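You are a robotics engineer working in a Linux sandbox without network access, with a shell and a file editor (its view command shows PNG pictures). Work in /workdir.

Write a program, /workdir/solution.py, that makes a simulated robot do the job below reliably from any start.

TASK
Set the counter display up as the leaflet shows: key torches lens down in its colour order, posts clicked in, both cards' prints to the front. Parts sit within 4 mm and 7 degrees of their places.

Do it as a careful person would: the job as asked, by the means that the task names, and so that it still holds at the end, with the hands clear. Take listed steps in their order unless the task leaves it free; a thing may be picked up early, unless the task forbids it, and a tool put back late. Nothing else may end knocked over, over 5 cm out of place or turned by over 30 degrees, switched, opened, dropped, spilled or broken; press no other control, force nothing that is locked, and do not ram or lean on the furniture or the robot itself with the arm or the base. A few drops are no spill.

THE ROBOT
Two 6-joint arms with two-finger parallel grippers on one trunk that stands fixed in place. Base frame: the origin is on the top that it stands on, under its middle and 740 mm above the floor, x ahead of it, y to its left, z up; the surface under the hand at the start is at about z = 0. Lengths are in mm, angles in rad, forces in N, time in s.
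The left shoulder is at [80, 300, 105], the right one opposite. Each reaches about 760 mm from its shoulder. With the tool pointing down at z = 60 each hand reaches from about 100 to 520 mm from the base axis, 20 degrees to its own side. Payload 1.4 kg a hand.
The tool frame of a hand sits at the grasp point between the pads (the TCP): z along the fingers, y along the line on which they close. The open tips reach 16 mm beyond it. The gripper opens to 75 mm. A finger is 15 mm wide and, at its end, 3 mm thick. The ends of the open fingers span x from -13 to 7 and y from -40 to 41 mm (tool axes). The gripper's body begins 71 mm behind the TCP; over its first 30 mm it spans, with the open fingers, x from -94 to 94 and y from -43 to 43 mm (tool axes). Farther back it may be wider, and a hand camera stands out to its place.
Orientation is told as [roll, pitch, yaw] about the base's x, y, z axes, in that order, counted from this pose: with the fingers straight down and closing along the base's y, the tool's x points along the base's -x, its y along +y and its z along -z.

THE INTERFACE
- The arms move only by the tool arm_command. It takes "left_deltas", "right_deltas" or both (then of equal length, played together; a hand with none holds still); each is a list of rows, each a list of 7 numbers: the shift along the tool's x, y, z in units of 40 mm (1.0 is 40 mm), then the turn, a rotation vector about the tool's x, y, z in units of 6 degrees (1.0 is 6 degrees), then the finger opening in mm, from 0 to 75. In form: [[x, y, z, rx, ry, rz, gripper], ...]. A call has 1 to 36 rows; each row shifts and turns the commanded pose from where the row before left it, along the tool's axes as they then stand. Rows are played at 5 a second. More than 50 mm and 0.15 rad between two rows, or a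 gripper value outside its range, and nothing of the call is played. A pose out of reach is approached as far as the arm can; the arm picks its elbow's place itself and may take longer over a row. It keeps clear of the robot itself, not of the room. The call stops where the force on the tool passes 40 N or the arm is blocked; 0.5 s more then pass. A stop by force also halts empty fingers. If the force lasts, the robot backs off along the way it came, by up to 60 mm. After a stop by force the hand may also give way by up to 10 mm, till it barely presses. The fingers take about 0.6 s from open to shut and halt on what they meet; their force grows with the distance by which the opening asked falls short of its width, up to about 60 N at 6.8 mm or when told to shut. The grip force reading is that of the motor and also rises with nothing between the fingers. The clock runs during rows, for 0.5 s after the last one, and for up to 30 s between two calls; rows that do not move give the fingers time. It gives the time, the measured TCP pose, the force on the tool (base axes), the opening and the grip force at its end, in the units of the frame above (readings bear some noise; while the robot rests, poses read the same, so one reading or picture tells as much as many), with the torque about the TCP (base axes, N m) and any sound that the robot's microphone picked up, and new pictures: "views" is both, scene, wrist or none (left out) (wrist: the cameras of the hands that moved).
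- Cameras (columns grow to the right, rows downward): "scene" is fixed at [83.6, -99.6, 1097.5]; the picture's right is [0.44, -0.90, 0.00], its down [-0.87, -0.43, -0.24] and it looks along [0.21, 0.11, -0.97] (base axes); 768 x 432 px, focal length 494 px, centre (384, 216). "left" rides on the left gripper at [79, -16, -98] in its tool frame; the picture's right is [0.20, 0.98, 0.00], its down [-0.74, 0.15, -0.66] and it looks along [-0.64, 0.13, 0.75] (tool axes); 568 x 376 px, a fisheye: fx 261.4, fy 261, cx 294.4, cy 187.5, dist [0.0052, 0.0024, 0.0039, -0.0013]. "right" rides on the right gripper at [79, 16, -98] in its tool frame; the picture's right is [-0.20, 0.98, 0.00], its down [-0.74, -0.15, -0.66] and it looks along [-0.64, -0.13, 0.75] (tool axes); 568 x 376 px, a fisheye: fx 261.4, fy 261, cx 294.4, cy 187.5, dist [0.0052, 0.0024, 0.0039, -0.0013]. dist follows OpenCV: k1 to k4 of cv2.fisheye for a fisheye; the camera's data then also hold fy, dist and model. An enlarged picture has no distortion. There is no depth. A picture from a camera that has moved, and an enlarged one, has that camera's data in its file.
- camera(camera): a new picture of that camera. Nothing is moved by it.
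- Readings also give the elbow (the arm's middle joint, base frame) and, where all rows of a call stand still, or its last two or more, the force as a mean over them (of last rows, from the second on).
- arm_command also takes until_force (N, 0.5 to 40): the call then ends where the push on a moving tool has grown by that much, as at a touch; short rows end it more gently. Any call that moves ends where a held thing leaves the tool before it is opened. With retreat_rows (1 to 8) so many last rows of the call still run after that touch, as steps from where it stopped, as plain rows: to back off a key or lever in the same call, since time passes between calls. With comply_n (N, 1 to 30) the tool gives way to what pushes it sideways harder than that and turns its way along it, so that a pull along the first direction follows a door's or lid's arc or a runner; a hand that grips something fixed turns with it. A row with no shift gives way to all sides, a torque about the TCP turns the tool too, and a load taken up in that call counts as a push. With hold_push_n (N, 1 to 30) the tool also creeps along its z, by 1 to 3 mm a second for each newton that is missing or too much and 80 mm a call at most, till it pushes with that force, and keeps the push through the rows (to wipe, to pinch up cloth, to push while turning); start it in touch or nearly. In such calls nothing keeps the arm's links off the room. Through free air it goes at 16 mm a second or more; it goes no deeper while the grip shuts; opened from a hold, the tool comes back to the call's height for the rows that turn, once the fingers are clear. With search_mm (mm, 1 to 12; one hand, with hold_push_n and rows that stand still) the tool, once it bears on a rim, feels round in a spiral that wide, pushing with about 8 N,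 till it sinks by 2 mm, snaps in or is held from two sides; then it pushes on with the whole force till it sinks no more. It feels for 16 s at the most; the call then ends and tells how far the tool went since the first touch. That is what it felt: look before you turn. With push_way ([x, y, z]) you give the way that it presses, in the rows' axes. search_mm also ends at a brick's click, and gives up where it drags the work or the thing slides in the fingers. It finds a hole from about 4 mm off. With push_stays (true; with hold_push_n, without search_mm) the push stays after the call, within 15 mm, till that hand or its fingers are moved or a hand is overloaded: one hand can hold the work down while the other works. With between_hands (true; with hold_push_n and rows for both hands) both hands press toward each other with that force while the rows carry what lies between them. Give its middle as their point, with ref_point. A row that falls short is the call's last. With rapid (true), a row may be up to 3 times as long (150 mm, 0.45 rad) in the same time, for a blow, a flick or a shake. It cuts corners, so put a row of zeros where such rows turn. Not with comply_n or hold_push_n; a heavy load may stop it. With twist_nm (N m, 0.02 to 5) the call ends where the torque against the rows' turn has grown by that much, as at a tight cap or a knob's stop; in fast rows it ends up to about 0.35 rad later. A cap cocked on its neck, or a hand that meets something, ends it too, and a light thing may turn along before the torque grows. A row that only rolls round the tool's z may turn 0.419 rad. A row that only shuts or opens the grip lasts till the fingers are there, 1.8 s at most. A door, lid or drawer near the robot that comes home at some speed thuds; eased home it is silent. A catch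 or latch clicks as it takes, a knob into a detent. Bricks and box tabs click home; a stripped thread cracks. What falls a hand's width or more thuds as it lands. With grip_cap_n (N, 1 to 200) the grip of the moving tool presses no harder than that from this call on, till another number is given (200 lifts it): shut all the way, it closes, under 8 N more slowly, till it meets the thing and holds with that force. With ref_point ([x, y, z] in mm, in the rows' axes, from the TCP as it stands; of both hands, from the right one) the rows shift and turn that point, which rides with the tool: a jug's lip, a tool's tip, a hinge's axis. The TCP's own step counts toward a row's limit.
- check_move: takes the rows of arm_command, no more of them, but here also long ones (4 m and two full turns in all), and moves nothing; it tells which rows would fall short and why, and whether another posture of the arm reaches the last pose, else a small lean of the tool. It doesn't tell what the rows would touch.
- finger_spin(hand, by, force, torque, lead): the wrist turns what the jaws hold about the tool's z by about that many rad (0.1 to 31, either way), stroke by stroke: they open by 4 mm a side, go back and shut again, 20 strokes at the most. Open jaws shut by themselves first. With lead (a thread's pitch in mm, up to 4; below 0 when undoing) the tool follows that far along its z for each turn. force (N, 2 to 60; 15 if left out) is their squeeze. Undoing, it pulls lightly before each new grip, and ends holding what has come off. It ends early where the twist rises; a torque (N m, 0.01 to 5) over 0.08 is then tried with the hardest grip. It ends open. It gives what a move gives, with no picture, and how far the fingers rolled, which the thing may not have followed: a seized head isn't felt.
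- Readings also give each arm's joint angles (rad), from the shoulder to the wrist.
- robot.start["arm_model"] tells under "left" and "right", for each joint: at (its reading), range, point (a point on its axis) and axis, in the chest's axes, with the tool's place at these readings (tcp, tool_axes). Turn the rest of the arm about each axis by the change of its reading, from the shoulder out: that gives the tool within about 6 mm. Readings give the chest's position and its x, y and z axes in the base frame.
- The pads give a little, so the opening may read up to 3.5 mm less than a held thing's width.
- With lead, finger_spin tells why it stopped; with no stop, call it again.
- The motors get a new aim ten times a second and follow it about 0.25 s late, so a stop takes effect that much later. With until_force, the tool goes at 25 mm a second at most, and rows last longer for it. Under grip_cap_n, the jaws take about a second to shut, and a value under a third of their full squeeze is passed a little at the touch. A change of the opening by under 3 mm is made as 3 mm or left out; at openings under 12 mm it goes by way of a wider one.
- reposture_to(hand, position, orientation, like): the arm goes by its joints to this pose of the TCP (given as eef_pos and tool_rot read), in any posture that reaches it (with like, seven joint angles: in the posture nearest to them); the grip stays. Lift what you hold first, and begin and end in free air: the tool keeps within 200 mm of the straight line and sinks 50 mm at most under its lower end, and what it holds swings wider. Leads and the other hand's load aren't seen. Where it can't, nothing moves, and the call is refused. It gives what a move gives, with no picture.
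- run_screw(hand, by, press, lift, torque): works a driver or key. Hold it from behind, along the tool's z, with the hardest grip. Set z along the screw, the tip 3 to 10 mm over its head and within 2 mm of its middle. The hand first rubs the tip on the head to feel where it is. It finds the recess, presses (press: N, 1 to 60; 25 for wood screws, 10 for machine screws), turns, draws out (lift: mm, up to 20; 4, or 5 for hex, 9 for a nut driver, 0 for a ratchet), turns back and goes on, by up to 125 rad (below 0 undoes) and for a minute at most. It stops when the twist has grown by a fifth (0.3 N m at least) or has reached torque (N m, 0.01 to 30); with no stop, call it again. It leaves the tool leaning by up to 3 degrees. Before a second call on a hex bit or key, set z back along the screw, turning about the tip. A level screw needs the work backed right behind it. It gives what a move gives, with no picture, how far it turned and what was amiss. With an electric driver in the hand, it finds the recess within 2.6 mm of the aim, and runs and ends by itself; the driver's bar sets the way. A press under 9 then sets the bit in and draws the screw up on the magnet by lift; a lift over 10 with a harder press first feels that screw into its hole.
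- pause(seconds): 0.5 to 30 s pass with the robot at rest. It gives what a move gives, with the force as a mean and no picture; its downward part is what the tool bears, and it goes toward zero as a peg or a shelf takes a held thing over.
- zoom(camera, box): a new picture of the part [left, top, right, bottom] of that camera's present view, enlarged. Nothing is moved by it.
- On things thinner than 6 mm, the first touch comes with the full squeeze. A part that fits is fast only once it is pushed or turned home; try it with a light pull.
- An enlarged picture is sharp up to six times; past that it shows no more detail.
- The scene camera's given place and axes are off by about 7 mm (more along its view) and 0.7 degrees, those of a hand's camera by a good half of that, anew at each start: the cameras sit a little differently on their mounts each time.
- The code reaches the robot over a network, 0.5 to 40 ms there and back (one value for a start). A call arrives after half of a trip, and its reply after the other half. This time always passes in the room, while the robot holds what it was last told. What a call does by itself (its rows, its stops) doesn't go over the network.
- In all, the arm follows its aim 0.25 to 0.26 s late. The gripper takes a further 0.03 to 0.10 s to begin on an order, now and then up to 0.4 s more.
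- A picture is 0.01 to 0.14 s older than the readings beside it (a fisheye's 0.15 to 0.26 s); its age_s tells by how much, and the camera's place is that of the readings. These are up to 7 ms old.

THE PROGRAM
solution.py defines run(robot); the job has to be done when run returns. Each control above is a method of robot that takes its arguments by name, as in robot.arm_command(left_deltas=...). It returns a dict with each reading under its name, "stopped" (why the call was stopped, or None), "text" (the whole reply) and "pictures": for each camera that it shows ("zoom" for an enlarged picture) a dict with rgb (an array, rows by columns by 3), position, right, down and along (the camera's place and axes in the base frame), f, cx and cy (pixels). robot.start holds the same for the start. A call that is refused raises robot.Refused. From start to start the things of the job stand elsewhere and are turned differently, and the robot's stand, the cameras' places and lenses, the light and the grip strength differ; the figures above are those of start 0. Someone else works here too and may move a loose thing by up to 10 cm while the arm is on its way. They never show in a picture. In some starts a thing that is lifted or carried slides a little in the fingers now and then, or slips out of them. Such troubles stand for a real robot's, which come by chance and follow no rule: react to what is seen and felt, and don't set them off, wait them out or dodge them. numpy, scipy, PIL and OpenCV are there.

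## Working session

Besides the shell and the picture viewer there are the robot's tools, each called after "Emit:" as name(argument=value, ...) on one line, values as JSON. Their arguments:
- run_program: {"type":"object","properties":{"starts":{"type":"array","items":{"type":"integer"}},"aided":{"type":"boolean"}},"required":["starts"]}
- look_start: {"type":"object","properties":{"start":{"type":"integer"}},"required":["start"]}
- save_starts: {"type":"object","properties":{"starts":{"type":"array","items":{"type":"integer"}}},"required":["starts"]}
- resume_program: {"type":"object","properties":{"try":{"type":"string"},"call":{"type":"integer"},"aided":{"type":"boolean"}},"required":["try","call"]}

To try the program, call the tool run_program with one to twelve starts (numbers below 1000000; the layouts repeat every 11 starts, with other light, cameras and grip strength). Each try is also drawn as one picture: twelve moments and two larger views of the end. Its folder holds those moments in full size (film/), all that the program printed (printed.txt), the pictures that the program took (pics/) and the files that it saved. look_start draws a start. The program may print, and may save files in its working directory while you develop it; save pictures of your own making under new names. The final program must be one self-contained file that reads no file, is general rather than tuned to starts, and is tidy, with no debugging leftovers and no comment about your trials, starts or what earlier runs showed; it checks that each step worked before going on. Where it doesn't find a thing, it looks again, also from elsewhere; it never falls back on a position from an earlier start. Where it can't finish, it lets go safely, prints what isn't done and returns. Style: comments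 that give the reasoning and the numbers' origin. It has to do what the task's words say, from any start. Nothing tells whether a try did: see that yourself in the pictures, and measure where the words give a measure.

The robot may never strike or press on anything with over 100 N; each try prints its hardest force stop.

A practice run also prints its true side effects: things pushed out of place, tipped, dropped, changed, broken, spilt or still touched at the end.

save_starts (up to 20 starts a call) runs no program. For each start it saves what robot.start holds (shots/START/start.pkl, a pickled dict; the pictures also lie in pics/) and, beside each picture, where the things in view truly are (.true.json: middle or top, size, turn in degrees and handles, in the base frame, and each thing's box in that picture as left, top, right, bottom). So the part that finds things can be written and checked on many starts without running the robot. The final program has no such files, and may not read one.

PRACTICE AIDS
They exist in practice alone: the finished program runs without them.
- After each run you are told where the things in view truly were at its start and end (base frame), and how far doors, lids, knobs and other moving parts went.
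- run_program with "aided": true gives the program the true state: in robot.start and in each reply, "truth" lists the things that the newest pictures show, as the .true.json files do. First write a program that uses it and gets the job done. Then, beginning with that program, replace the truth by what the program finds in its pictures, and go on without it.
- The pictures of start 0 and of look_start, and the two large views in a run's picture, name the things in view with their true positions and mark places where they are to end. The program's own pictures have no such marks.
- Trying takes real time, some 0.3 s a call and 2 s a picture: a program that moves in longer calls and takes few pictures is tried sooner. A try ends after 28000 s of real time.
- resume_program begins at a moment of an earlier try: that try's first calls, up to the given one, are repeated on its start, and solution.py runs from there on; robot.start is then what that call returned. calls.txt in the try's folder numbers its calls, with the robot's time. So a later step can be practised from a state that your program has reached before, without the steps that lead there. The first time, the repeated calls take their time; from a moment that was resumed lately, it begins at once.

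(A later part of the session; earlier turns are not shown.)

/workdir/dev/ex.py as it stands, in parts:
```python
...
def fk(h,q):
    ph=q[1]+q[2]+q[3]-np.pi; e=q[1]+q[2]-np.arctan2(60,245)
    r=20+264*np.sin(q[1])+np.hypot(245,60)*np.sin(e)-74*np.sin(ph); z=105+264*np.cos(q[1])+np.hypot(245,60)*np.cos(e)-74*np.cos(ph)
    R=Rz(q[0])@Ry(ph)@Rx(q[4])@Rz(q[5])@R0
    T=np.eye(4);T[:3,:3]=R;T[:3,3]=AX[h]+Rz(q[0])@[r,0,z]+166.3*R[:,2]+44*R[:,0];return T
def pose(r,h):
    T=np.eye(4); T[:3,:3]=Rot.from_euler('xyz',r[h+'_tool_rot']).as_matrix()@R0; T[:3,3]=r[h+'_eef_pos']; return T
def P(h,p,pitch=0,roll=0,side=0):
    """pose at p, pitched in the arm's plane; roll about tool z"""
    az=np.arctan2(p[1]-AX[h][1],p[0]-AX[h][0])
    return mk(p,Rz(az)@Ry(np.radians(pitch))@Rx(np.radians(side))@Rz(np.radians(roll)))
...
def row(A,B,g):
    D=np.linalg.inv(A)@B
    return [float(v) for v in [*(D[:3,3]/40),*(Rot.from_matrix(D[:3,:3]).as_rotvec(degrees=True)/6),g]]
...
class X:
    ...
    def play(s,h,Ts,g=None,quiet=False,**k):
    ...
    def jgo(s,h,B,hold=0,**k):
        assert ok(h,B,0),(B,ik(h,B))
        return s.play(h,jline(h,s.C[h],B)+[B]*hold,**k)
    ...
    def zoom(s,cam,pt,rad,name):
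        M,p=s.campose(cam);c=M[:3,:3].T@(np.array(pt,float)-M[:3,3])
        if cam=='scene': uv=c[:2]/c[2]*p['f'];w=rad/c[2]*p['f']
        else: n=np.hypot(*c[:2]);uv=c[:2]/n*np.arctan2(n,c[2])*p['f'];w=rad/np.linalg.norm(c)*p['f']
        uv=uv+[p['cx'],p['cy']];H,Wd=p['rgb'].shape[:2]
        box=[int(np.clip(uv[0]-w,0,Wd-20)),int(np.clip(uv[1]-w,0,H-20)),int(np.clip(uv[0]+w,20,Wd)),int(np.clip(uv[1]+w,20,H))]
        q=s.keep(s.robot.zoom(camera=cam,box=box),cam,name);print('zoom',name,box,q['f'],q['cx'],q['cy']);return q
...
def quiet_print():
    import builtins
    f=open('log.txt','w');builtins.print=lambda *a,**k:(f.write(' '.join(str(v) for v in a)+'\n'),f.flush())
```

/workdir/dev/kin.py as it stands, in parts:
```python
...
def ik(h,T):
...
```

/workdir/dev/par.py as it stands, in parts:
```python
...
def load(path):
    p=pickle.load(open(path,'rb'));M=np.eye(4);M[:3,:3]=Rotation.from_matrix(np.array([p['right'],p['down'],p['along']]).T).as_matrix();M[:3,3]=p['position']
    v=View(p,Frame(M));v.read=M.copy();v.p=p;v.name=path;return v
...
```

```bash
cd /workdir; cat dev/par.py dev/ex.py dev/kin.py dev/tile.py
```

```text
"""parametric shapes + geometry identification (dev only)"""
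import pickle,sys
exec(open('/workdir/src/a_geom.py').read())
TABLE=np.array([135.,155,168]);NAVY=(75,80,105);WHITE=(215,212,200);GREY=(135,135,133);BLACK=(62,62,60)
exec(open('/workdir/src/c_fit.py').read())
np.set_printoptions(precision=2,suppress=True,linewidth=200)
def box(x0,x1,y0,y1,z0,z1): return np.array(list(itertools.product((x0,x1),(y0,y1),(z0,z1))),float)
def collar(x,y,hx,hy,wall,z0,z1,cw,ch):
    out=[]
    prof=[(0,z0),(wall,z0),(wall,z1),(cw,z1),(0,z1-ch)]
    for s in(1,-1):
        out.append([(x+e*(hx+wall),y+s*(hy+u),z) for u,z in prof for e in(1,-1)])
        out.append([(x+s*(hx+u),y+e*hy,z) for u,z in prof for e in(1,-1)])
    return out
def plate(hx,hy,r,z,n=4,y=0):
    return [(sx*(hx-r+r*np.cos(a)),y+sy*(hy-r+r*np.sin(a)),h) for sx in(1,-1) for sy in(1,-1) for a in np.linspace(0,np.pi/2,n+1) for h in(0,z)]
def ring(x,ri,ro,z0,z1,cw,ch,n=24):
    prof=[(ri,z0),(ro,z0),(ro,z1),(ri+cw,z1),(ri,z1-ch)];k=1/(1-(np.pi/n)**2/3)
    return [[(x+k*r*np.cos(a),k*r*np.sin(a),z) for r,z in prof for a in(2*np.pi*i/n,2*np.pi*(i+1)/n)] for i in range(n)]
def load(path):
    p=pickle.load(open(path,'rb'));M=np.eye(4);M[:3,:3]=Rotation.from_matrix(np.array([p['right'],p['down'],p['along']]).T).as_matrix();M[:3,3]=p['position']
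    v=View(p,Frame(M));v.read=M.copy();v.p=p;v.name=path;return v
def draw(v,marks,gain=1,scale=1):
    im=np.clip(v.rgb[:,:,::-1]*float(gain),0,255).astype(np.uint8)
    if scale!=1: im=cv2.resize(im,None,fx=scale,fy=scale,interpolation=cv2.INTER_CUBIC)
    for m in marks:
        if m.view is not v or not len(m.points): continue
        uv=v.pixels(apply(m.thing.pose,m.points));ok=m.agreement() if hasattr(m,'weight') else np.ones(len(uv),bool)
        for p,o in zip(uv,ok): cv2.circle(im,tuple(np.round(((p+.5)*scale-.5)*16).astype(int)),12,(0,255,0) if o else (0,0,255),-1,cv2.LINE_AA,4)
    return im
def identify(gen,par,vary,things,sights,free,scene,reaches=(1.5,1,.7,.5,.4),sig=2.,count=900):
    """gen: {thing: fn(par)->[(corners,colour)]}"""
    par=dict(par);p0=dict(par);frames=list(free);start=[f.local.copy() for f in frames]
    prior=np.r_[np.concatenate([1/np.maximum(free[f],1e-7)**2 for f in frames]),np.full(len(vary),1/sig**2)]
    cor=lambda t,q:np.vstack([np.array(c,float) for c,_ in gen[t](q)])
    for reach in reaches:
        for t in gen: t.shape=Shape([Piece(c,k) for c,k in gen[t](par)])
        marks=[Marks(v,t,scene,reach>1.6,count) for v,t in sights]
        D={t:np.array([(cor(t,{**par,k:par[k]+.01})-cor(t,par))/.01 for k in vary]) for t in gen}
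        for m in marks: m.search(reach)
        for width in(.6,.4,.3,.2):
            H=np.diag(prior);g=prior*np.r_[np.concatenate([to_vector(inv(s)@f.local) for s,f in zip(start,frames)]),[par[k]-p0[k] for k in vary]]
            for m in marks:
                if not len(m.points): continue
                if m.thing in gen:
                    c=cor(m.thing,par);m.points=c[m.edges[:,0]]*m.t+c[m.edges[:,1]]*(1-m.t)
                miss,J=m.misses();Jp=np.zeros((len(miss),len(vary)))
                if m.thing in gen:
                    d=D[m.thing];dp=d[:,m.edges[:,0]]*m.t+d[:,m.edges[:,1]]*(1-m.t);Jp=(dp*(J[:,:3]@m.thing.pose[:3,:3])).sum(2).T
                J=np.hstack([J@twist_map(f.pose)*(m.thing.rides_on(f)-m.view.camera.rides_on(f)) for f in frames]+[Jp])
                w=m.weight/(1+(miss/(.4+width*reach/m.scale))**2)**2/(1+(.2/m.scale)**2)
                H+=J.T@(J*w[:,None]);g+=J.T@(w*miss)
            st=np.linalg.solve(H,-g)
            for i,f in enumerate(frames): f.local=f.local@from_vector(st[6*i:6*i+6])
            for i,k in enumerate(vary): par[k]+=st[6*len(frames)+i]
    sd=np.sqrt(np.diag(inv(H)))[6*len(frames):]
    print(' '.join('%s=%.2f(%.2f)'%(k,par[k],s) for k,s in zip(vary,sd)))
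    for t in gen: t.shape=Shape([Piece(c,k) for c,k in gen[t](par)])
    marks=[Marks(v,t,scene,False,count) for v,t in sights]
    for m in marks: m.search(.6)
    return par,marks
def mkshape(l): return Shape([Piece(c,k) for c,k in l])
def base_gen(p):
    L=[plate(116,72,p['r'],p['t'])]
    for y in(p['y1'],p['y2']): L+=collar(0,y,p['px'],p['py'],p['pw'],p['t'],p['ph'],p['pcw'],p['pch'])
    for s in(1,-1): L+=collar(s*p['sx'],p['sy'],p['shx'],p['shy'],p['sw'],p['t'],p['sh'],p['scw'],p['sch'])
    L+=collar(0,p['cy'],p['chx'],p['chy'],p['cw'],p['t'],p['ch'],p['ccw'],p['cch'])
    return [(c,NAVY) for c in L]
BASE=dict(r=6,t=8,y1=20,y2=-30,px=96.6,py=20.6,pw=3.3,ph=12,pcw=1.2,pch=2,sx=101.5,sy=58,shx=9.3,shy=7.3,sw=4,sh=30,scw=1.5,sch=2.5,cy=-63,chx=40.8,chy=2,cw=3.5,ch=18,ccw=1.5,cch=2.5)
def readpose(r,h):
    T=np.eye(4);T[:3,:3]=Rotation.from_euler('xyz',r[h+'_tool_rot']).as_matrix()@np.diag([-1.,1,-1]);T[:3,3]=r[h+'_eef_pos'];return T
FING=dict(z0=13,z1=-11.5,z2=-35,z3=-54,z4=-62.3,f0=5,f1=5.3,f2=5.5,f3=5.8,f4=6,b0=-4,b1=-21,b2=-43,b3=-68,b4=-85,i0=0,i1=0.1,i2=1.5,i3=2.8,i4=3.4,o0=1.3,o1=6.4,o2=15.4,o3=23,o4=22.7,j2=0.2,j3=0.5,j4=.5)
def finger_gen(p,s):
    lev=lambda k:[(x,s*y,p[f'z{k}']) for x,y in((p[f'f{k}'],p[f'i{k}']),(p[f'f{k}'],p[f'o{k}']),(p[f'b{k}'],p[f'i{k}']),(p[f'b{k}'],p[f'o{k}']))]
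    return [(lev(k)+lev(k+1),BLACK) for k in range(4)]
CAM={'right':np.array([[-0.2015,-0.7385,-0.6434,78.7],[0.9795,-0.1522,-0.132,16.1],[-0.0004,-0.6568,0.754,-97.7],[0,0,0,1]])}
CAM['right'][:3,:3]=Rotation.from_matrix(CAM['right'][:3,:3]).as_matrix()
CAM['left']=np.diag([1.,-1,1,1])@CAM['right']@np.diag([-1.,1,1,1])
FING.update(z0=15.7,z1=-11.5,z2=-35,z3=-52.2,z4=-60.7,f0=6.6,f1=7,f2=7.2,f3=7,f4=7,b0=-4.8,b1=-27.5,b2=-47.6,b3=-72.6,b4=-82,i0=0,i1=.4,i2=1.8,i3=3.6,i4=3.7,o0=2.5,o1=7.0,o2=16.2,o3=24.6,o4=24.7)
BASE.update(r=8,t=10,y1=21,y2=-29,px=96.6,py=20.6,pw=3.15,ph=14.5,pcw=1.2,pch=1.3,sx=100,sy=59,shx=9.25,shy=7.25,sw=3.6,sh=30,scw=1.5,sch=1.5,cy=-63.1,chx=40.6,chy=2,cw=3.7,ch=19.5,ccw=1.5,cch=1.5)
FSH=[mkshape(finger_gen(FING,s)) for s in(1,-1)]
PALM=mkshape([(box(-94,5,-45,45,-100,-62),BLACK)])
def hand(v,h,cam=None):
    """re-parent the view's camera to a tool frame; returns tool, occluders"""
    r=v.p['read'];tool=Frame(readpose(r,h));v.camera=Frame(CAM[h].copy() if cam is None else cam.copy(),tool);g=r[h+'_gripper_width'];v.tool=tool;v.toolread=tool.local.copy()
    v.occ=[Frame(shift(y=s*g/2),tool,sh) for s,sh in zip((1,-1),FSH)]+[Frame(np.eye(4),tool,PALM)];return tool,v.occ
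_M=Marks
class Marks(_M):
    def __init__(s,v,t,scene,o=False,c=350): _M.__init__(s,v,t,list(scene)+getattr(v,'occ',[]),o,c)
CAM0={'right':CAM['right']@from_vector([0.42,-1.51,-2.54,.36*DEG,.12*DEG,-.4*DEG]),'left':CAM['left']@from_vector([-0.54,3.61,-5.43,.16*DEG,0.02*DEG,-.14*DEG])}
BASE.update(r=6,t=9.8,y1=20.9,y2=-29.1,px=96.65,py=20.63,pw=3.2,ph=14.7,pcw=1.2,pch=1.5,sx=100.05,sy=59.05,shx=9.2,shy=7.2,sw=3.6,sh=30,scw=1.5,sch=1.7,cy=-63.2,chx=40.6,chy=2,cw=3.7,ch=19.6,ccw=1.5,cch=1.5)
RED=(200,50,45);BLUE=(110,115,110)
def step_gen(p,H):
    L=[box(-96,96,-20,20,0,H-p['ch'])]
    for i in range(4): L+=ring((i-1.5)*p['pitch'],p['ri'],p['ro'],H-p['ch'],H,p['cw'],p['cc'])
    return [(c,WHITE) for c in L]
STEP=dict(ch=13,pitch=46,ri=13.5,ro=17,cw=1.5,cc=1.5)
def post_gen(p):
    # origin at the foot
    L=[box(-9,9,-7,7,0,p['g0'])];H=155
    for s in(1,-1):
        L.append([(x*hx,s*y,z) for x in(1,-1) for hx,y,z in((9,p['gy'],p['g0']),(9,7,p['g0']),(9,7,H-p['oc']),(9,p['gy'],H-p['ic']),(9-p['xc'],7-p['yc'],H),(9-p['xc'],p['gy']+p['iw'],H))])
    L.append([(x*hx,s*p['gy'],z) for x in(1,-1) for s in(1,-1) for hx,z in((p['wx'],p['g0']),(p['wx'],H-p['wc']),(p['wx']-p['ww'],H))])
    return [(c,WHITE) for c in L]
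POST=dict(g0=90,gy=2,oc=2,ic=2.01,xc=1,yc=1,iw=1.5,wx=3,wc=4,ww=1.5)
def card_gen(hx,h,c,col): return [([(s*x,y,z) for s in(1,-1) for y in(-1.5,1.5) for x,z in((hx-c,0),(hx,c),(hx,h))],col)]
def rack_gen(p):
    L=[plate(p['hx'],p['hy'],p['r'],6,2,p['y0'])]
    for s in(1,-1): L+=collar(s*p['sx'],p['sy'],p['shx'],p['shy'],p['sw'],6,p['sh'],p['cw'],p['cw'])
    L+=collar(0,p['sy'],p['phx'],p['chy'],p['sw'],6,p['ph'],p['cw'],p['cw'])
    L+=collar(0,p['hy2'],p['hhx'],p['chy'],p['sw'],6,p['hh'],p['cw'],p['cw'])
    return [(c,GREY) for c in L]
RACK=dict(hx=125,hy=48,r=3,y0=24,sx=100,sy=0,shx=9.6,shy=7.6,sw=3.3,sh=26,cw=1.3,phx=40.6,chy=2,ph=16,hy2=52,hhx=97,hh=20)
def cap_gen(p): return [([(a*x,b*y,z) for a in(1,-1) for b in(1,-1) for x,y,z in((p['hx'],p['hy'],0),(p['hx'],p['hy'],p['h1']),(p['hx']-p['c'],p['hy']-p['c'],p['h']))],NAVY)]
CAP=dict(hx=12,hy=10,h1=12,h=16,c=3.5)
def true_tool(h,T):
    import ex
    q=ex.ik(h,T);o,s,b={'right':([0.61,0.32,-0.41,2.57,-1.61,-1.36],[0,.02,.04,.43,.6,0],[10.94,-2.05,-2.51,-.23,-.68,.07]),'left':([.15,.34,-.35,-1.5,-.07,3.33],[0,.03,.05,.19,.62,0],[-7.75,2.05,-.67,.2,-.91,.02])}[h]
    return shift(*ex.AX[h])@from_vector(np.array(b)*[1,1,1,DEG,DEG,DEG])@chain(q+(np.array(o)+np.array(s)*grav(q))*DEG)[1]
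def chain(q):
    F=[];T=turn(z=q[0]);F.append((T.copy(),2))
    T=T@shift(20,0,105)@turn(y=q[1]);F.append((T.copy(),1))
    T=T@shift(0,0,264)@turn(y=q[2]-np.pi/2);F.append((T.copy(),1))
    T=T@shift(245,0,60)@turn(y=q[3]-np.pi/2);F.append((T.copy(),1))
    T=T@shift(0,0,-74)@turn(x=q[4]);F.append((T.copy(),0))
    T=T@turn(z=q[5]);F.append((T.copy(),2))
    return F,T@shift(-44,0,-166.3)@np.diag([-1.,1,-1,1])
def grav(q):
    F,T=chain(q);ms=[(1,apply(F[1][0],[0,0,130]),1.5),(2,apply(F[2][0],[120,0,50]),1.),(3,apply(F[3][0],[20,0,-50]),.45),(4,apply(F[4][0],[0,0,-30]),.4),(5,apply(F[5][0],[0,0,-85]),.7)]
    return np.array([sum(np.cross(c-F[j][0][:3,3],[0,0,-9.81*m])@F[j][0][:3,F[j][1]] for k,c,m in ms if k>=j) for j in range(6)])/1000
STEP.update(ch=15,pitch=48,ri=13.63,ro=17,cw=1.6,cc=2)
POST.update(g0=92,gy=2.1,oc=3,ic=3.01,xc=1,yc=1,iw=1.55,wx=3.1,wc=3.2,ww=1.55)
RACK.update(hx=124,hy=44,y0=26,sx=100,shx=9.8,shy=7.8,sw=3.2,sh=26,cw=1.2,phx=40.8,chy=2.1,ph=16,hy2=52,hhx=97.2,hh=20)
GREEN=(70,170,80)
TZ=[0,8,16,21,24,28,34,42,49,55,59,61.5]
TORCH=dict(nh=2.3,nb=2.3,L=63,ka=7,ky0=-16,ky1=-12,kz0=24,kz1=60,kt=1.5)
for k,(a,lo,hi) in enumerate(zip([11.5,11.3,11,9.5,9.5,10.5,11.5,11.5,11,9,6.5,4],[12.5,12.3,12,10.5,10.5,12,12.5,12.5,12,10,7,3],[12.5,12.3,12,10.5,11,16,19,20.5,19.5,16,12,8])):
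    TORCH.update({f'a{k}':a,f'l{k}':lo,f'h{k}':hi})
def sect(a,lo,hi,z,n,N=20):
    t=np.arange(N)*2*np.pi/N;c,s=np.cos(t),np.sin(t);r=(abs(c)**n+abs(s)**n)**(-1/n)
    return np.c_[a*r*c,(hi-lo)/2+(hi+lo)/2*r*s,np.full(N,z)]
def torch_gen(p,col=GREEN):
    S=[sect(p[f'a{k}'],p[f'l{k}'],p[f'h{k}'],z,p['nh'] if k<4 else p['nb']) for k,z in enumerate(TZ)]
    L=[(np.vstack(S[:4]),col),(np.vstack(S[3:5]),col),(np.vstack(S[4:]+[[0,(p['h11']-p['l11'])/2,p['L']]]),col)]
    t=np.arange(16)*np.pi/8;c,s=np.cos(t),np.sin(t);r=(abs(c)**3+abs(s)**3)**(-1/3);zc,zh=(p['kz0']+p['kz1'])/2,(p['kz1']-p['kz0'])/2
    K=np.vstack([np.c_[(p['ka']-e)*r*c,y+p['kt']*(r*s)**2*(s>0)*(e>0),zc+(zh-e)*r*s] for y,e in((p['ky1'],0),(p['ky0'],1.5))])
    return L+[(K,WHITE)]
def lying(x,y,yaw,z=11.5):  # yaw: direction of tail; crank to the left
    return on_table(x,y,yaw,z)@np.array([[0,0,1,0],[0,-1,0,0],[1,0,0,0],[0,0,0,1.]])@shift(0,-2,-31.5)
"""experiment helpers"""
import sys,time,pickle,cv2,numpy as np
sys.path.insert(0,'/workdir/dev')
from kin import *
np.set_printoptions(precision=2,suppress=True,linewidth=200)
def fk(h,q):
    ph=q[1]+q[2]+q[3]-np.pi; e=q[1]+q[2]-np.arctan2(60,245)
    r=20+264*np.sin(q[1])+np.hypot(245,60)*np.sin(e)-74*np.sin(ph); z=105+264*np.cos(q[1])+np.hypot(245,60)*np.cos(e)-74*np.cos(ph)
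    R=Rz(q[0])@Ry(ph)@Rx(q[4])@Rz(q[5])@R0
    T=np.eye(4);T[:3,:3]=R;T[:3,3]=AX[h]+Rz(q[0])@[r,0,z]+166.3*R[:,2]+44*R[:,0];return T
def pose(r,h):
    T=np.eye(4); T[:3,:3]=Rot.from_euler('xyz',r[h+'_tool_rot']).as_matrix()@R0; T[:3,3]=r[h+'_eef_pos']; return T
def P(h,p,pitch=0,roll=0,side=0):
    """pose at p, pitched in the arm's plane; roll about tool z"""
    az=np.arctan2(p[1]-AX[h][1],p[0]-AX[h][0])
    return mk(p,Rz(az)@Ry(np.radians(pitch))@Rx(np.radians(side))@Rz(np.radians(roll)))
def W(p,yaw=0,pitch=0,roll=0): return mk(p,Rz(np.radians(yaw))@Ry(np.radians(pitch))@Rx(np.radians(roll)))
def row(A,B,g):
    D=np.linalg.inv(A)@B
    return [float(v) for v in [*(D[:3,3]/40),*(Rot.from_matrix(D[:3,:3]).as_rotvec(degrees=True)/6),g]]
def line(A,B,step=35,ang=.11):
    rv=Rot.from_matrix(A[:3,:3].T@B[:3,:3]).as_rotvec(); d=B[:3,3]-A[:3,3]
    n=int(max(1,np.ceil(np.linalg.norm(d)/step),np.ceil(np.linalg.norm(rv)/ang)));out=[]
    for i in range(1,n+1):
        T=np.eye(4);T[:3,3]=A[:3,3]+d*i/n;T[:3,:3]=A[:3,:3]@Rot.from_rotvec(rv*i/n).as_matrix();out.append(T)
    return out
def jline(h,A,B):
    qa,qb=ik(h,A),ik(h,B)
    for n in range(1,200):
        Ts=[A]+[fk(h,qa+(qb-qa)*i/n) for i in range(1,n+1)]
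        if all(np.linalg.norm(row(a,b,0)[:3])<.9 and np.linalg.norm(row(a,b,0)[3:6])<1.1 for a,b in zip(Ts,Ts[1:])): return Ts[1:]
class X:
    def __init__(s,robot):
        s.robot=robot;s.r=robot.start;s.C={h:pose(s.r,h) for h in AX};s.g={h:s.r[h+'_gripper_width'] if s.r[h+'_gripper_width']<74 else 75 for h in AX};s.log=[];s.truth=s.r.get('truth')
    def show(s,h,tag=''):
        r=s.r;T=pose(r,h);C=s.C[h]
        print(tag,r['time'],r['stopped'],'pos',r[h+'_eef_pos'],'err',T[:3,3]-C[:3,3],Rot.from_matrix(T[:3,:3]@C[:3,:3].T).as_rotvec(degrees=True),'F',r[h+'_contact_force'],'w',r[h+'_gripper_width'],r[h+'_finger_force'])
        for l in r['text'].split('\n'):
            if not l.startswith(('time','left_','right_','chest','left joints','right joints')): print('    >>',l)
    def play(s,h,Ts,g=None,quiet=False,**k):
        if g is not None: s.g[h]=g
        for T in Ts:
            if not ok(h,T,0): print('  !! unreachable',T[:3,3],ik(h,T))
        for i in range(0,len(Ts),36):
            c=Ts[i:i+36]
            s.r=s.robot.arm_command(**{h+'_deltas':[row(a,b,s.g[h]) for a,b in zip([s.C[h]]+c,c)]},**k);s.C[h]=c[-1]
        if not quiet or s.r['stopped']: s.show(h)
        return s.r
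    def go(s,h,B,hold=0,step=35,**k): return s.play(h,line(s.C[h],B,step)+[B]*hold,**k)
    def jgo(s,h,B,hold=0,**k):
        assert ok(h,B,0),(B,ik(h,B))
        return s.play(h,jline(h,s.C[h],B)+[B]*hold,**k)
    def grip(s,h,g,**k): return s.play(h,[s.C[h]]*2,g=g,**k)
    def keep(s,r,cam,name):
        p=dict(r['pictures'].get('zoom') or r['pictures'][cam]);p['cam']=cam;p['name']=name
        p['read']={k:v for k,v in s.r.items() if k not in('pictures','text','truth','arm_model')};p['truth']=r.get('truth')
        cv2.imwrite(name+'.png',p['rgb'][:,:,::-1]);pickle.dump(p,open(name+'.pkl','wb'));return p
    def pic(s,cam,name): return s.keep(s.robot.camera(camera=cam),cam,name)
    def campose(s,cam):
        p=s.robot.start['pictures'][cam];M=np.eye(4);M[:3,:3]=np.array([p['right'],p['down'],p['along']]).T;M[:3,3]=p['position']
        return (M if cam=='scene' else pose(s.r,cam)@np.linalg.inv(pose(s.robot.start,cam))@M),p
    def zoom(s,cam,pt,rad,name):
        M,p=s.campose(cam);c=M[:3,:3].T@(np.array(pt,float)-M[:3,3])
        if cam=='scene': uv=c[:2]/c[2]*p['f'];w=rad/c[2]*p['f']
        else: n=np.hypot(*c[:2]);uv=c[:2]/n*np.arctan2(n,c[2])*p['f'];w=rad/np.linalg.norm(c)*p['f']
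        uv=uv+[p['cx'],p['cy']];H,Wd=p['rgb'].shape[:2]
        box=[int(np.clip(uv[0]-w,0,Wd-20)),int(np.clip(uv[1]-w,0,H-20)),int(np.clip(uv[0]+w,20,Wd)),int(np.clip(uv[1]+w,20,H))]
        q=s.keep(s.robot.zoom(camera=cam,box=box),cam,name);print('zoom',name,box,q['f'],q['cx'],q['cy']);return q
def aim(h,T):
    import par
    A=T.copy()
    for _ in range(5): A=A@np.linalg.inv(par.true_tool(h,A))@T
    return A
def settle(x,h,T,n=6,tol=.3,gain=1.):
    out=[]
    for i in range(n):
        M=pose(x.r,h);e=T[:3,3]-M[:3,3];rv=Rot.from_matrix(T[:3,:3]@M[:3,:3].T).as_rotvec();out.append(np.round(e,1).tolist())
        if np.abs(e).max()<tol: break
        B=x.C[h].copy();B[:3,3]+=gain*e;B[:3,:3]=Rot.from_rotvec(rv*gain).as_matrix()@B[:3,:3];x.play(h,[B,B],quiet=True)
    print('settle',out)
def quiet_print():
    import builtins
    f=open('log.txt','w');builtins.print=lambda *a,**k:(f.write(' '.join(str(v) for v in a)+'\n'),f.flush())
import numpy as np
from scipy.spatial.transform import Rotation as Rot
R0=np.diag([-1.,1,-1])
AX={'left':np.array([60.,300,0]),'right':np.array([60.,-300,0])}
LO=np.array([-2.58,-1.535,.035,-1.535,-1.535,-2.059]);HI=np.array([2.58,2.059,3.054,1.535,1.535,2.059])
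def Rz(a): c,s=np.cos(a),np.sin(a); return np.array([[c,-s,0],[s,c,0],[0,0,1.]])
def Ry(a): c,s=np.cos(a),np.sin(a); return np.array([[c,0,s],[0,1,0],[-s,0,c]])
def Rx(a): c,s=np.cos(a),np.sin(a); return np.array([[1,0,0],[0,c,-s],[0,s,c]])
def ik(h,T):
    R=T[:3,:3];W=T[:3,3]-166.3*R[:,2]-44*R[:,0]-AX[h]
    q1=np.arctan2(W[1],W[0]); M=Rz(-q1)@R@R0
    q5=np.arcsin(np.clip(-M[1,2],-1,1)); ph=np.arctan2(M[0,2],M[2,2]); q6=np.arctan2(M[1,0],M[1,1])
    r=np.hypot(W[0],W[1])+74*np.sin(ph)-20; z=W[2]+74*np.cos(ph)-105
    L1,L2=264,np.hypot(245,60); d=np.hypot(r,z)
    if d>=L1+L2-.5 or d<30: return None
    q2=np.arctan2(r,z)-np.arccos((L1*L1+d*d-L2*L2)/(2*L1*d))
    q3=np.pi-np.arccos((L1*L1+L2*L2-d*d)/(2*L1*L2))+np.arctan2(60,245)
    return np.array([q1,q2,q3,ph-q2-q3+np.pi,q5,q6])
def ok(h,T,m=0.03):
    q=ik(h,T); return q is not None and (q>LO+m).all() and (q<HI-m).all() and q[2]>.5
def mk(p,R): T=np.eye(4);T[:3,:3]=R@R0;T[:3,3]=p;return T
if __name__=='__main__':
    print(ik('left',mk([396.4, 295.8, 118.7],Ry(.025)@Rx(-.007))))
    for yaw in (0,90):
      print('yaw',yaw)
      for z in (12,40,70,100,140,170,200,240,280):
        s=''
        for r in range(100,760,50):
            v=[p for p in range(-120,90,2) if ok('right',mk([60+r,-300,z],Ry(np.radians(p))@Rz(np.radians(yaw))))]
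            s+='%d:%s '%(r,('[%d,%d]'%(v[0],v[-1]) if v else '-'))
        print(z,s)
import sys,cv2,numpy as np
def tile(files,cols=3,out='/workdir/dev/v.png',w=None,label=True):
    ims=[cv2.imread(f) if isinstance(f,str) else f for f in files]
    if w: ims=[cv2.resize(i,(w,int(i.shape[0]*w/i.shape[1])),interpolation=cv2.INTER_AREA if w<i.shape[1] else cv2.INTER_CUBIC) for i in ims]
    W=max(i.shape[1] for i in ims);H=max(i.shape[0] for i in ims)
    rows=(len(ims)+cols-1)//cols
    M=np.zeros((rows*H,cols*W,3),np.uint8)
    for k,i in enumerate(ims):
        y,x=k//cols*H,k%cols*W
        M[y:y+i.shape[0],x:x+i.shape[1]]=i
        if label and isinstance(files[k],str): cv2.putText(M,files[k].split('/')[-1][:-4],(x+4,y+16),0,.5,(0,0,255),1)
    cv2.imwrite(out,M)
if __name__=='__main__':
    tile(sys.argv[3:],int(sys.argv[1]),w=int(sys.argv[2]))
```

View /workdir/start0/pics/000_scene.png

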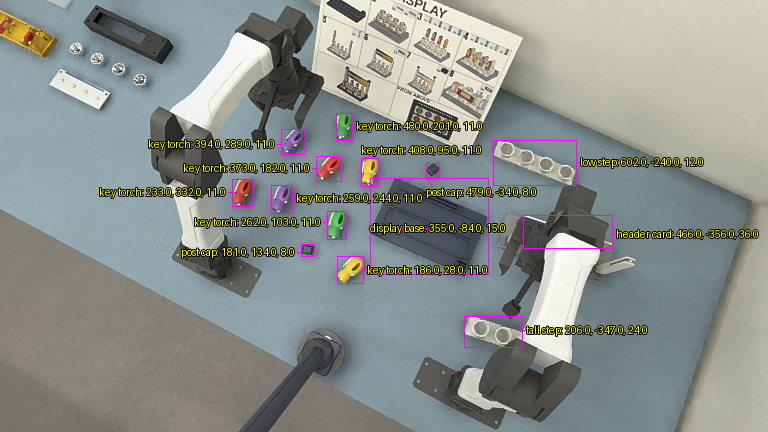

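```bash
cd /workdir; ls shots/0 shots/0/pics runs/00*/ | head -150; python3 - <<'E'
import json,glob
for f in sorted(glob.glob('shots/0/pics/*scene*.true.json')):
    d=json.load(open(f)); print(json.dumps(d)[:5000])
E
```

```text
runs/002_start1/:
pics

runs/003_start3/:
a.png
all.png
b.png
base.png
c.png
calls.txt
d.png
film
film.png
pics
printed.txt
solution.py
torch.png

runs/004_start0/:
calls.txt
film
film.png
pics
printed.txt
solution.py

runs/005_start0/:
base1.pkl
base1.png
calls.txt
cap1.pkl
cap1.png
film
film.png
g1.pkl
g1.png
g1s.pkl
g1s.png
g2.pkl
g2.png
g2s.pkl
g2s.png
g3.pkl
g3.png
g4.pkl
g4.png
l1.pkl
l1.png
l2.pkl
l2.png
l3.pkl
l3.png
l4.pkl
l4.png
pbot1.pkl
pbot1.png
pics
printed.txt
ptop1.pkl
ptop1.png
ptop2.pkl
ptop2.png
r1.pkl
r1.png
r2.pkl
r2.png
r3.pkl
r3.png
r4.pkl
r4.png
r5.pkl
r5.png
r6.pkl
r6.png
r7.pkl
r7.png
rack1.pkl
rack1.png
rack2.pkl
rack2.png
sb.pkl
sb.png
sb0.pkl
sb0.png
sb1.pkl
sb1.png
sb2.pkl
sb2.png
sb3.pkl
sb3.png
sb4.pkl
sb4.png
scap.pkl
scap.png
slot1.pkl
slot1.png
slow.pkl
slow.png
sock1.pkl
sock1.png
solution.py
storch.pkl
storch.png
tall1.pkl
tall1.png
tall2.pkl
tall2.png
tall3.pkl
tall3.png
torch1.pkl
torch1.png
torch2.pkl
torch2.png
torch3.pkl
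torch3.png
torch4.pkl
torch4.png

runs/006_start0/:
b00.pkl
b00.png
b01.pkl
b01.png
b02.pkl
b02.png
b03.pkl
b03.png
b04.pkl
b04.png
b05.pkl
b05.png
b06.pkl
b06.png
b07.pkl
b07.png
b08.pkl
b08.png
b09.pkl
b09.png
b10.pkl
b10.png
b11.pkl
b11.png
calls.txt
film
film.png
fl0.pkl
fl0.png
fl25.pkl
fl25.png
{"time_s": 0.0, "things": [{"name": "display base", "centre": [355.0, -84.0, 15.0], "size": [232.0, 144.0, 30.0], "yaw": 93.0, "tilt": 0, "foot_top_z": [0.0, 30.0], "box": [370, 178, 488, 274]}, {"name": "low step", "centre": [602.0, -240.0, 12.0], "size": [192.0, 40.0, 23.0], "yaw": 94.0, "tilt": 0, "foot_top_z": [0.0, 23.0], "box": [493, 140, 576, 185]}, {"name": "key torch", "centre": [373.0, 182.0, 11.0], "size": [26.0, 37.0, 63.0], "yaw": 66.0, "tilt": 93, "foot_top_z": [-8.0, 31.0], "box": [316, 156, 341, 181]}, {"name": "key torch", "centre": [186.0, 28.0, 11.0], "size": [26.0, 37.0, 63.0], "yaw": 61.0, "tilt": 93, "foot_top_z": [-8.0, 31.0], "box": [337, 256, 363, 283]}, {"name": "key torch", "centre": [480.0, 201.0, 11.0], "size": [26.0, 37.0, 63.0], "yaw": 98.0, "tilt": 93, "foot_top_z": [-8.0, 31.0], "box": [336, 113, 352, 140]}, {"name": "key torch", "centre": [259.0, 244.0, 11.0], "size": [26.0, 37.0, 63.0], "yaw": 87.0, "tilt": 93, "foot_top_z": [-8.0, 31.0], "box": [271, 185, 292, 213]}, {"name": "tall step", "centre": [206.0, -347.0, 24.0], "size": [192.0, 40.0, 47.0], "yaw": -81.0, "tilt": 0, "foot_top_z": [0.0, 47.0], "box": [464, 316, 522, 347]}, {"name": "key torch", "centre": [262.0, 103.0, 11.0], "size": [26.0, 37.0, 63.0], "yaw": 89.0, "tilt": 93, "foot_top_z": [-8.0, 31.0], "box": [327, 211, 346, 239]}, {"name": "key torch", "centre": [394.0, 289.0, 11.0], "size": [26.0, 37.0, 63.0], "yaw": 69.0, "tilt": 93, "foot_top_z": [-8.0, 31.0], "box": [281, 129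, 305, 154]}, {"name": "key torch", "centre": [233.0, 332.0, 11.0], "size": [26.0, 37.0, 63.0], "yaw": 88.0, "tilt": 93, "foot_top_z": [-8.0, 31.0], "box": [232, 179, 253, 206]}, {"name": "key torch", "centre": [408.0, 95.0, 11.0], "size": [26.0, 37.0, 63.0], "yaw": 95.0, "tilt": 93, "foot_top_z": [-8.0, 31.0], "box": [361, 158, 378, 186]}, {"name": "post cap", "centre": [479.0, -34.0, 8.0], "size": [24.0, 20.0, 16.0], "yaw": -23.0, "tilt": 0, "foot_top_z": [0.0, 16.0], "box": [426, 163, 439, 177]}, {"name": "post cap", "centre": [181.0, 134.0, 8.0], "size": [24.0, 20.0, 16.0], "yaw": -72.0, "tilt": 0, "foot_top_z": [0.0, 16.0], "box": [301, 244, 314, 256]}, {"name": "header card", "centre": [466.0, -356.0, 36.0], "size": [193.0, 3.0, 60.0], "yaw": -82.0, "tilt": 0, "foot_top_z": [6.0, 66.0], "box": [523, 215, 612, 248]}, {"name": "price card", "centre": [415.0, -363.0, 23.0], "size": [80.0, 3.0, 34.0], "yaw": -82.0, "tilt": 0, "foot_top_z": [6.0, 40.0]}, {"name": "display post", "centre": [401.0, -264.0, 84.0], "size": [18.0, 14.0, 155.0], "yaw": -82.0, "tilt": 0, "foot_top_z": [6.0, 161.0]}]}
```

```bash
cd /workdir; python3 dev/tile.py 3 568 runs/005_start0/torch1.png runs/005_start0/torch2.png runs/005_start0/torch3.png runs/005_start0/torch4.png runs/007_start0/t00.png runs/007_start0/t03.png; ls runs/003_start3 runs/003_start3/pics
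```

```text
runs/003_start3:
a.png
all.png
b.png
base.png
c.png
calls.txt
d.png
film
film.png
pics
printed.txt
solution.py
torch.png

runs/003_start3/pics:
000_left.json
000_left.png
000_right.json
000_right.png
000_scene.json
000_scene.png
001_zoom.json
001_zoom.png
002_zoom.json
002_zoom.png
003_zoom.json
003_zoom.png
004_zoom.json
004_zoom.png
005_zoom.json
005_zoom.png
006_zoom.json
006_zoom.png
007_zoom.json
007_zoom.png
```

View /workdir/dev/v.png

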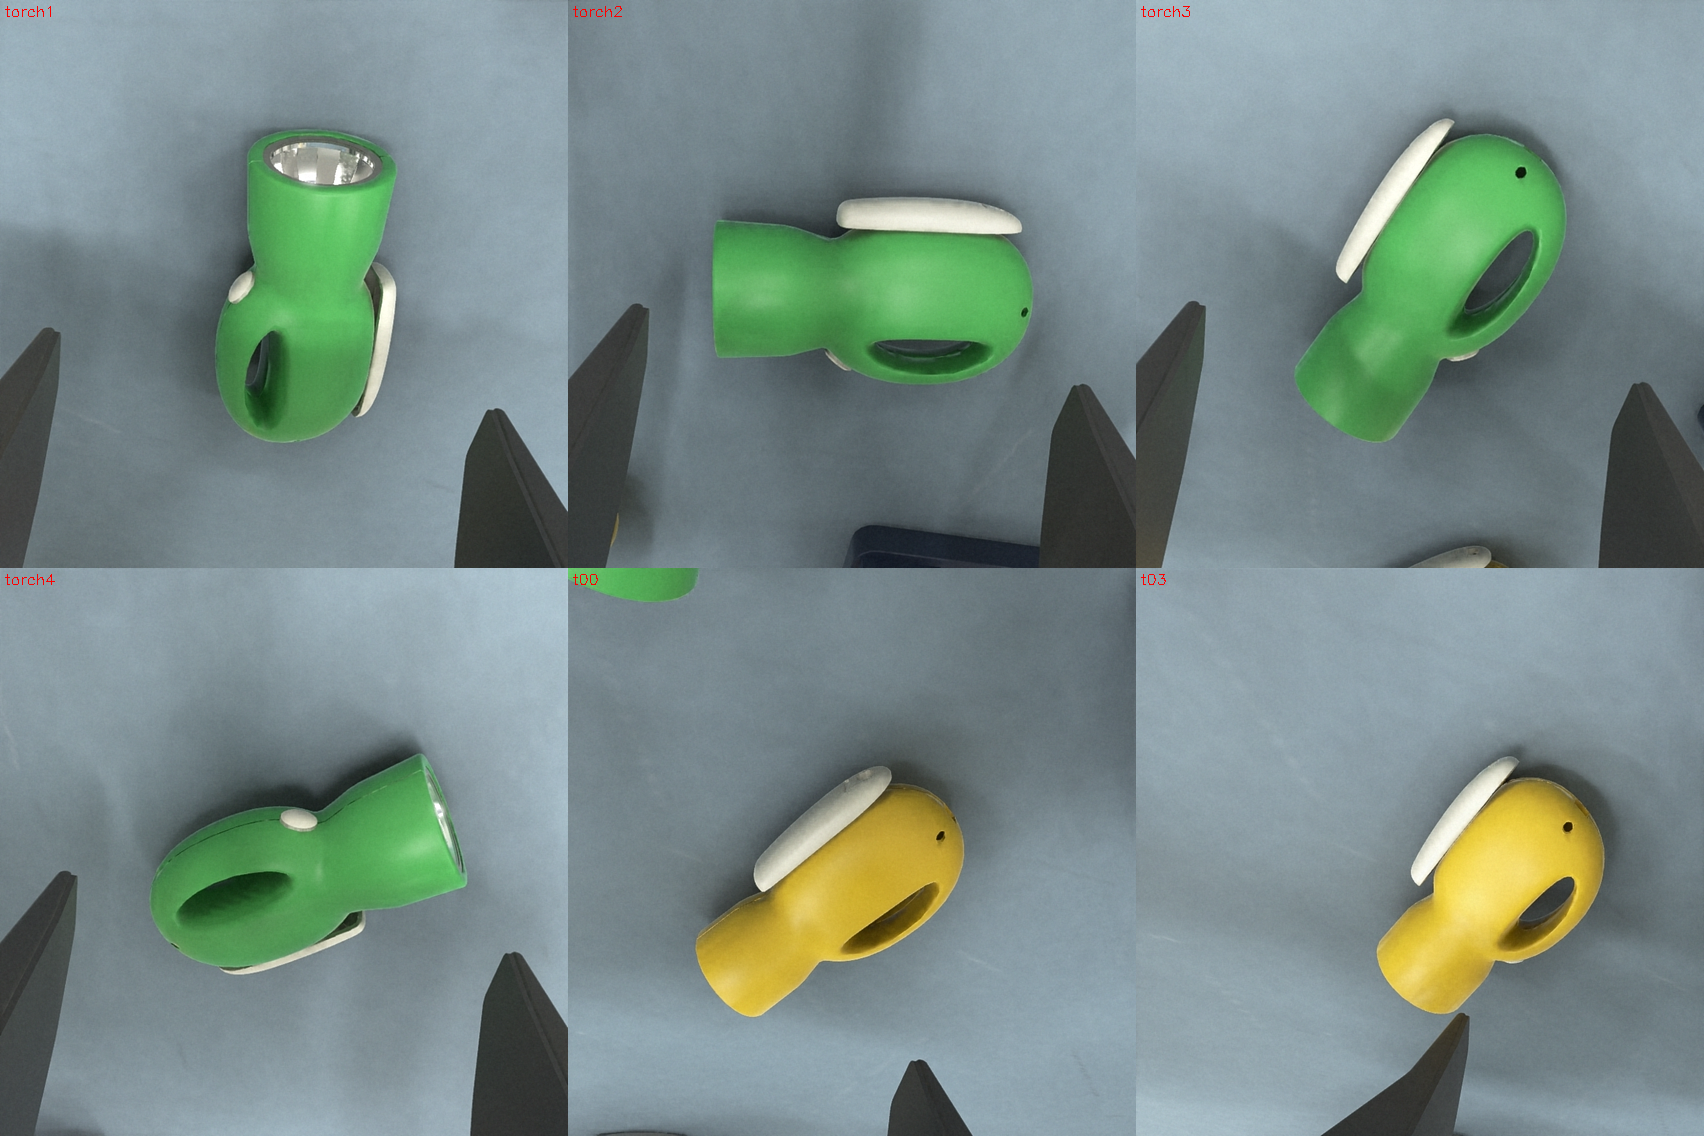

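```bash
cd /workdir; python3 dev/tile.py 2 768 runs/003_start3/a.png runs/003_start3/b.png runs/003_start3/c.png runs/003_start3/d.png runs/003_start3/all.png runs/003_start3/base.png
```

```text
(no output)
```

View /workdir/dev/v.png

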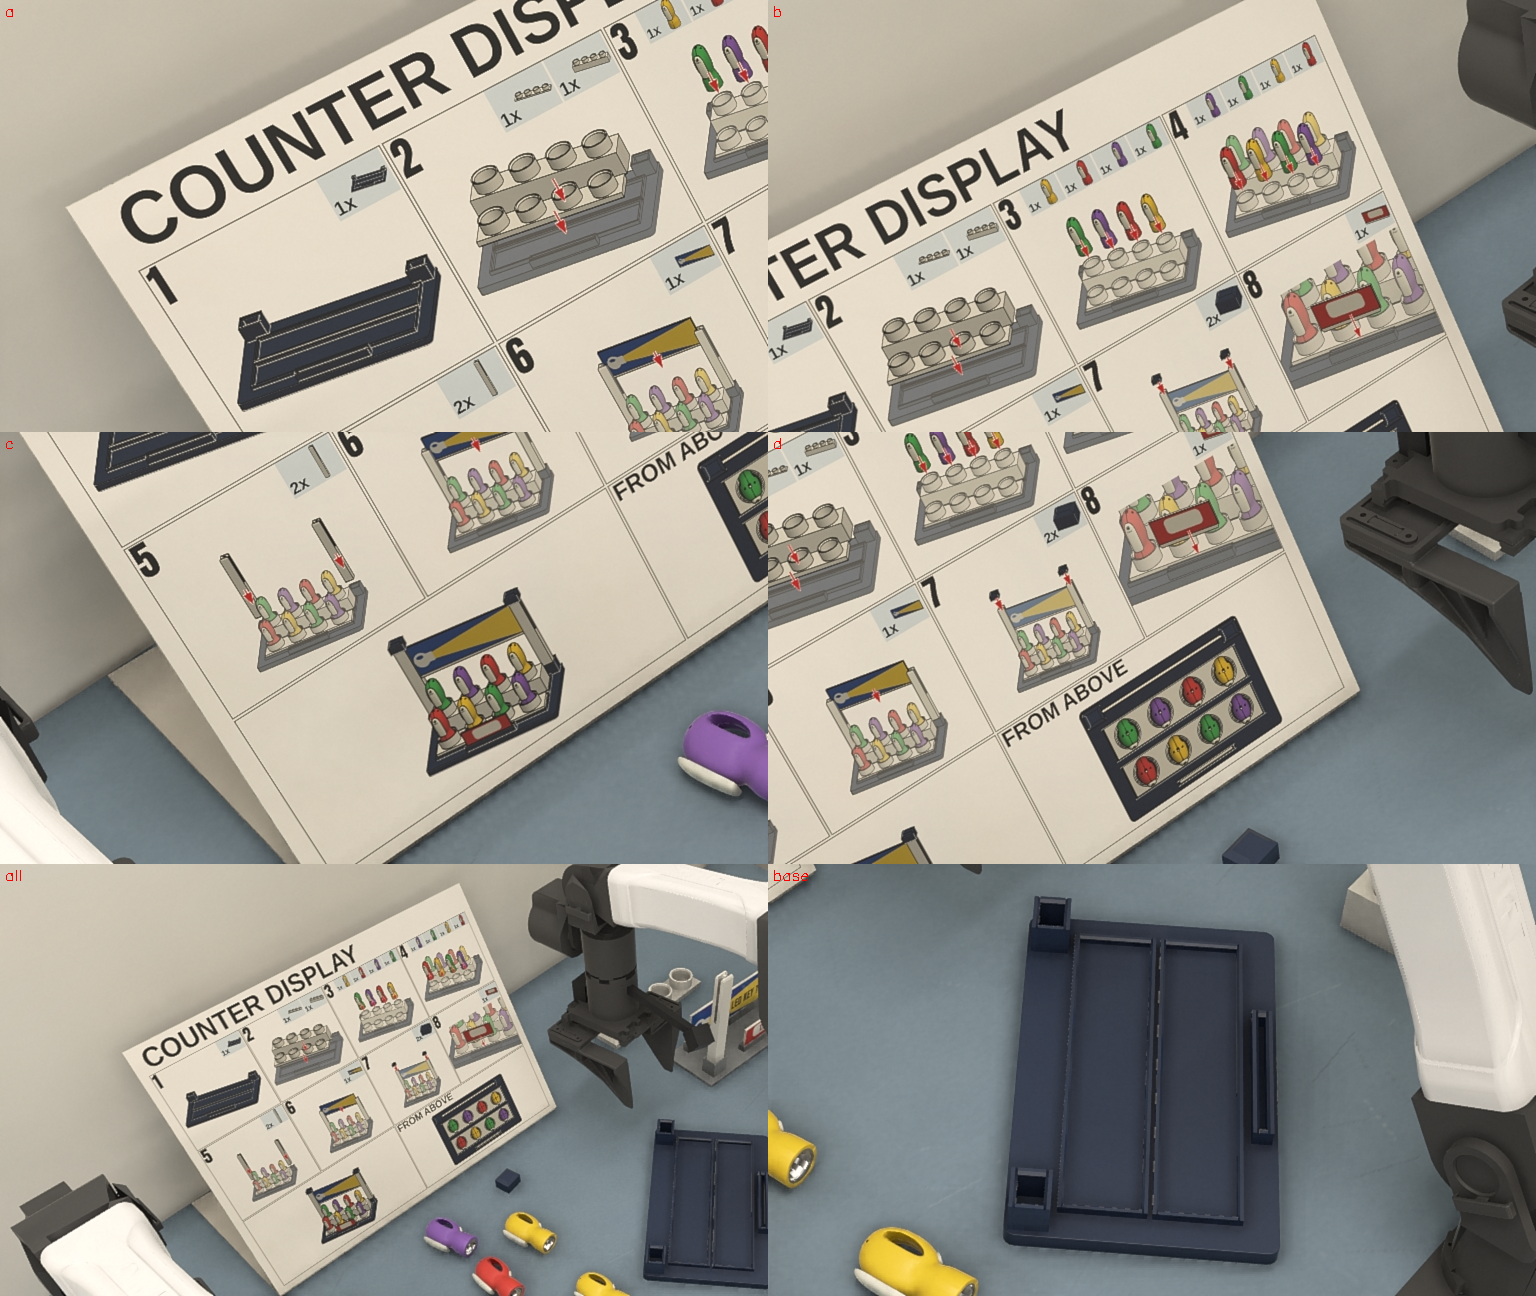

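```bash
cd /workdir; grep -n -i -B2 -A6 "reach" runs/007_start0/log.txt | head -60; cat > solution.py <<'E'
import sys
sys.path.insert(0,'/workdir/dev')
from ex import *
def run(robot):
    quiet_print()
    x=X(robot);h='right'
    x.go(h,P(h,[330,-300,170],-12))
    T0=P(h,[340,-130,110],-20)
    x.jgo(h,P(h,[340,-130,170],-20));x.go(h,T0)
    r=robot.zoom(camera='right',box=[200,100,380,280]);print(r.keys(),r['text'],{k:v for k,v in r['pictures']['zoom'].items() if k!='rgb'})
    print(x.r['text'])
    log=[]
    def go(q,n=1,tag=''):
        x.play(h,[fk(h,q)]*n,quiet=True);qr=ik(h,pose(x.r,h));log.append((tag,x.r['time'],q.copy(),qr,x.r[h+'_contact_force']))
        print(tag,x.r['time'],'cmd',(q-q0)*1000,'read',(qr-q0)*1000,'err',(qr-q)*1000)
    q0=ik(h,T0);q=q0.copy()
    go(q,1,'hold');go(q,5,'hold');go(q,20,'hold')
    st=np.array([2,2,2,6,6,8])/1000
    for s in [1]*10+[-1]*16+[1]*12:
        q=q+s*st;go(q,1,'stair')
    go(q,10,'hold');go(q,30,'hold')
    for s in [10,-10,10,-10,5,5,-5,-5,-5,5,3,3,-3,-3,-3,3,3]:
        q=q+s*st*[1,1,-1,1,1,1];go(q,1,'big');go(q,3,'  hold')
    pickle.dump(log,open('fr.pkl','wb'))
    for p in ([200,-100,100],[130,-20,100],[100,60,100]):
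        r=robot.check_move(right_deltas=[row(x.C[h],P(h,p,-10),75)]);print({k:v for k,v in r.items() if k!='pictures'})
E
```

```text
56-zoom t04 [159, 18, 344, 202] 624.9 425.0 529.7
57- 137.1 None pos [146.8, 37.8, 43.6] err [ 25.76  -7.76 -16.83] [ 0.97 17.59 12.15] F [1.3, -1.8, 0.9] w 75.0 0.0
58:    >> left hand out of reach, approached as far as the arm can: row 8 (row 8: the arm would meet the robot's body; short by 5.0 mm and 0.07 rad)
59-zoom t05 [240, 14, 425, 200] 616.9 159.3 535.6
60- 141.7 None pos [197.4, 46.8, 36.5] err [ -3.71   1.69 -22.86] [-1.29 23.91 11.74] F [-4.9, -0.4, 4.5] w 74.6 0.1
61-zoom t06 [217, 51, 404, 238] 683.7 230.2 423.2
62- 143.6 None pos [212.7, -2.3, 41.4] err [ 24.    26.48 -30.88] [ 5.66 21.29 13.88] F [-2.5, 5.2, 5.4] w 74.6 0.0
63-zoom t07 [172, 0, 404, 189] 484.6 302.3 514.4
64- 146.0 None pos [255.6, 57.4, 30.5] err [ 17.82   5.12 -42.57] [-2.2  17.32 10.15] F [-0.4, -1.7, 1.9] w 74.8 0.1
```

Emit:
run_program(starts=[0])

```text
start 0: the program ran to its end; ended at 80 s after 84 calls; force stops 0; side effects: none; picture: runs/008_start0/film.png
truly, at the start (base frame, mm): display base middle [355.0, -84.0, 15.0], turned 93.0 degrees; low step middle [602.0, -240.0, 12.0], turned 94.0 degrees; key torch middle [373.0, 182.0, 11.0], turned 66.0 degrees; key torch middle [186.0, 28.0, 11.0], turned 61.0 degrees; key torch middle [480.0, 201.0, 11.0], turned 98.0 degrees; key torch middle [259.0, 244.0, 11.0], turned 87.0 degrees; tall step middle [206.0, -347.0, 24.0], turned -81.0 degrees; key torch middle [262.0, 103.0, 11.0], turned 89.0 degrees; key torch middle [394.0, 289.0, 11.0], turned 69.0 degrees; key torch middle [233.0, 332.0, 11.0], turned 88.0 degrees; key torch middle [408.0, 95.0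, 11.0], turned 95.0 degrees; post cap middle [479.0, -34.0, 8.0], turned -23.0 degrees; post cap middle [181.0, 134.0, 8.0], turned -72.0 degrees; header card middle [466.0, -356.0, 36.0], turned -82.0 degrees; price card middle [415.0, -363.0, 23.0], turned -82.0 degrees; display post middle [401.0, -264.0, 84.0], turned -82.0 degrees
truly, at the end (base frame, mm): display base middle [355.0, -84.0, 15.0], turned 93.0 degrees; low step middle [602.0, -240.0, 12.0], turned 94.0 degrees; key torch middle [373.0, 182.0, 11.0], turned 66.0 degrees; key torch middle [186.0, 28.0, 11.0], turned 61.0 degrees; key torch middle [480.0, 201.0, 11.0], turned 98.0 degrees; key torch middle [259.0, 244.0, 11.0], turned 87.0 degrees; tall step middle [206.0, -347.0, 24.0], turned -81.0 degrees; key torch middle [262.0, 103.0, 11.0], turned 89.0 degrees; key torch middle [394.0, 289.0, 11.0], turned 69.0 degrees; key torch middle [233.0, 332.0, 11.0], turned 88.0 degrees; key torch middle [408.0, 95.0, 11.0], turned 95.0 degrees; post cap middle [479.0, -34.0, 8.0], turned -23.0 degrees; post cap middle [181.0, 134.0, 8.0], turned -72.0 degrees; header card middle [466.0, -356.0, 36.0], turned -82.0 degrees; price card middle [415.0, -363.0, 23.0], turned -82.0 degrees; display post middle [401.0, -264.0, 84.0], turned -82.0 degrees
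```

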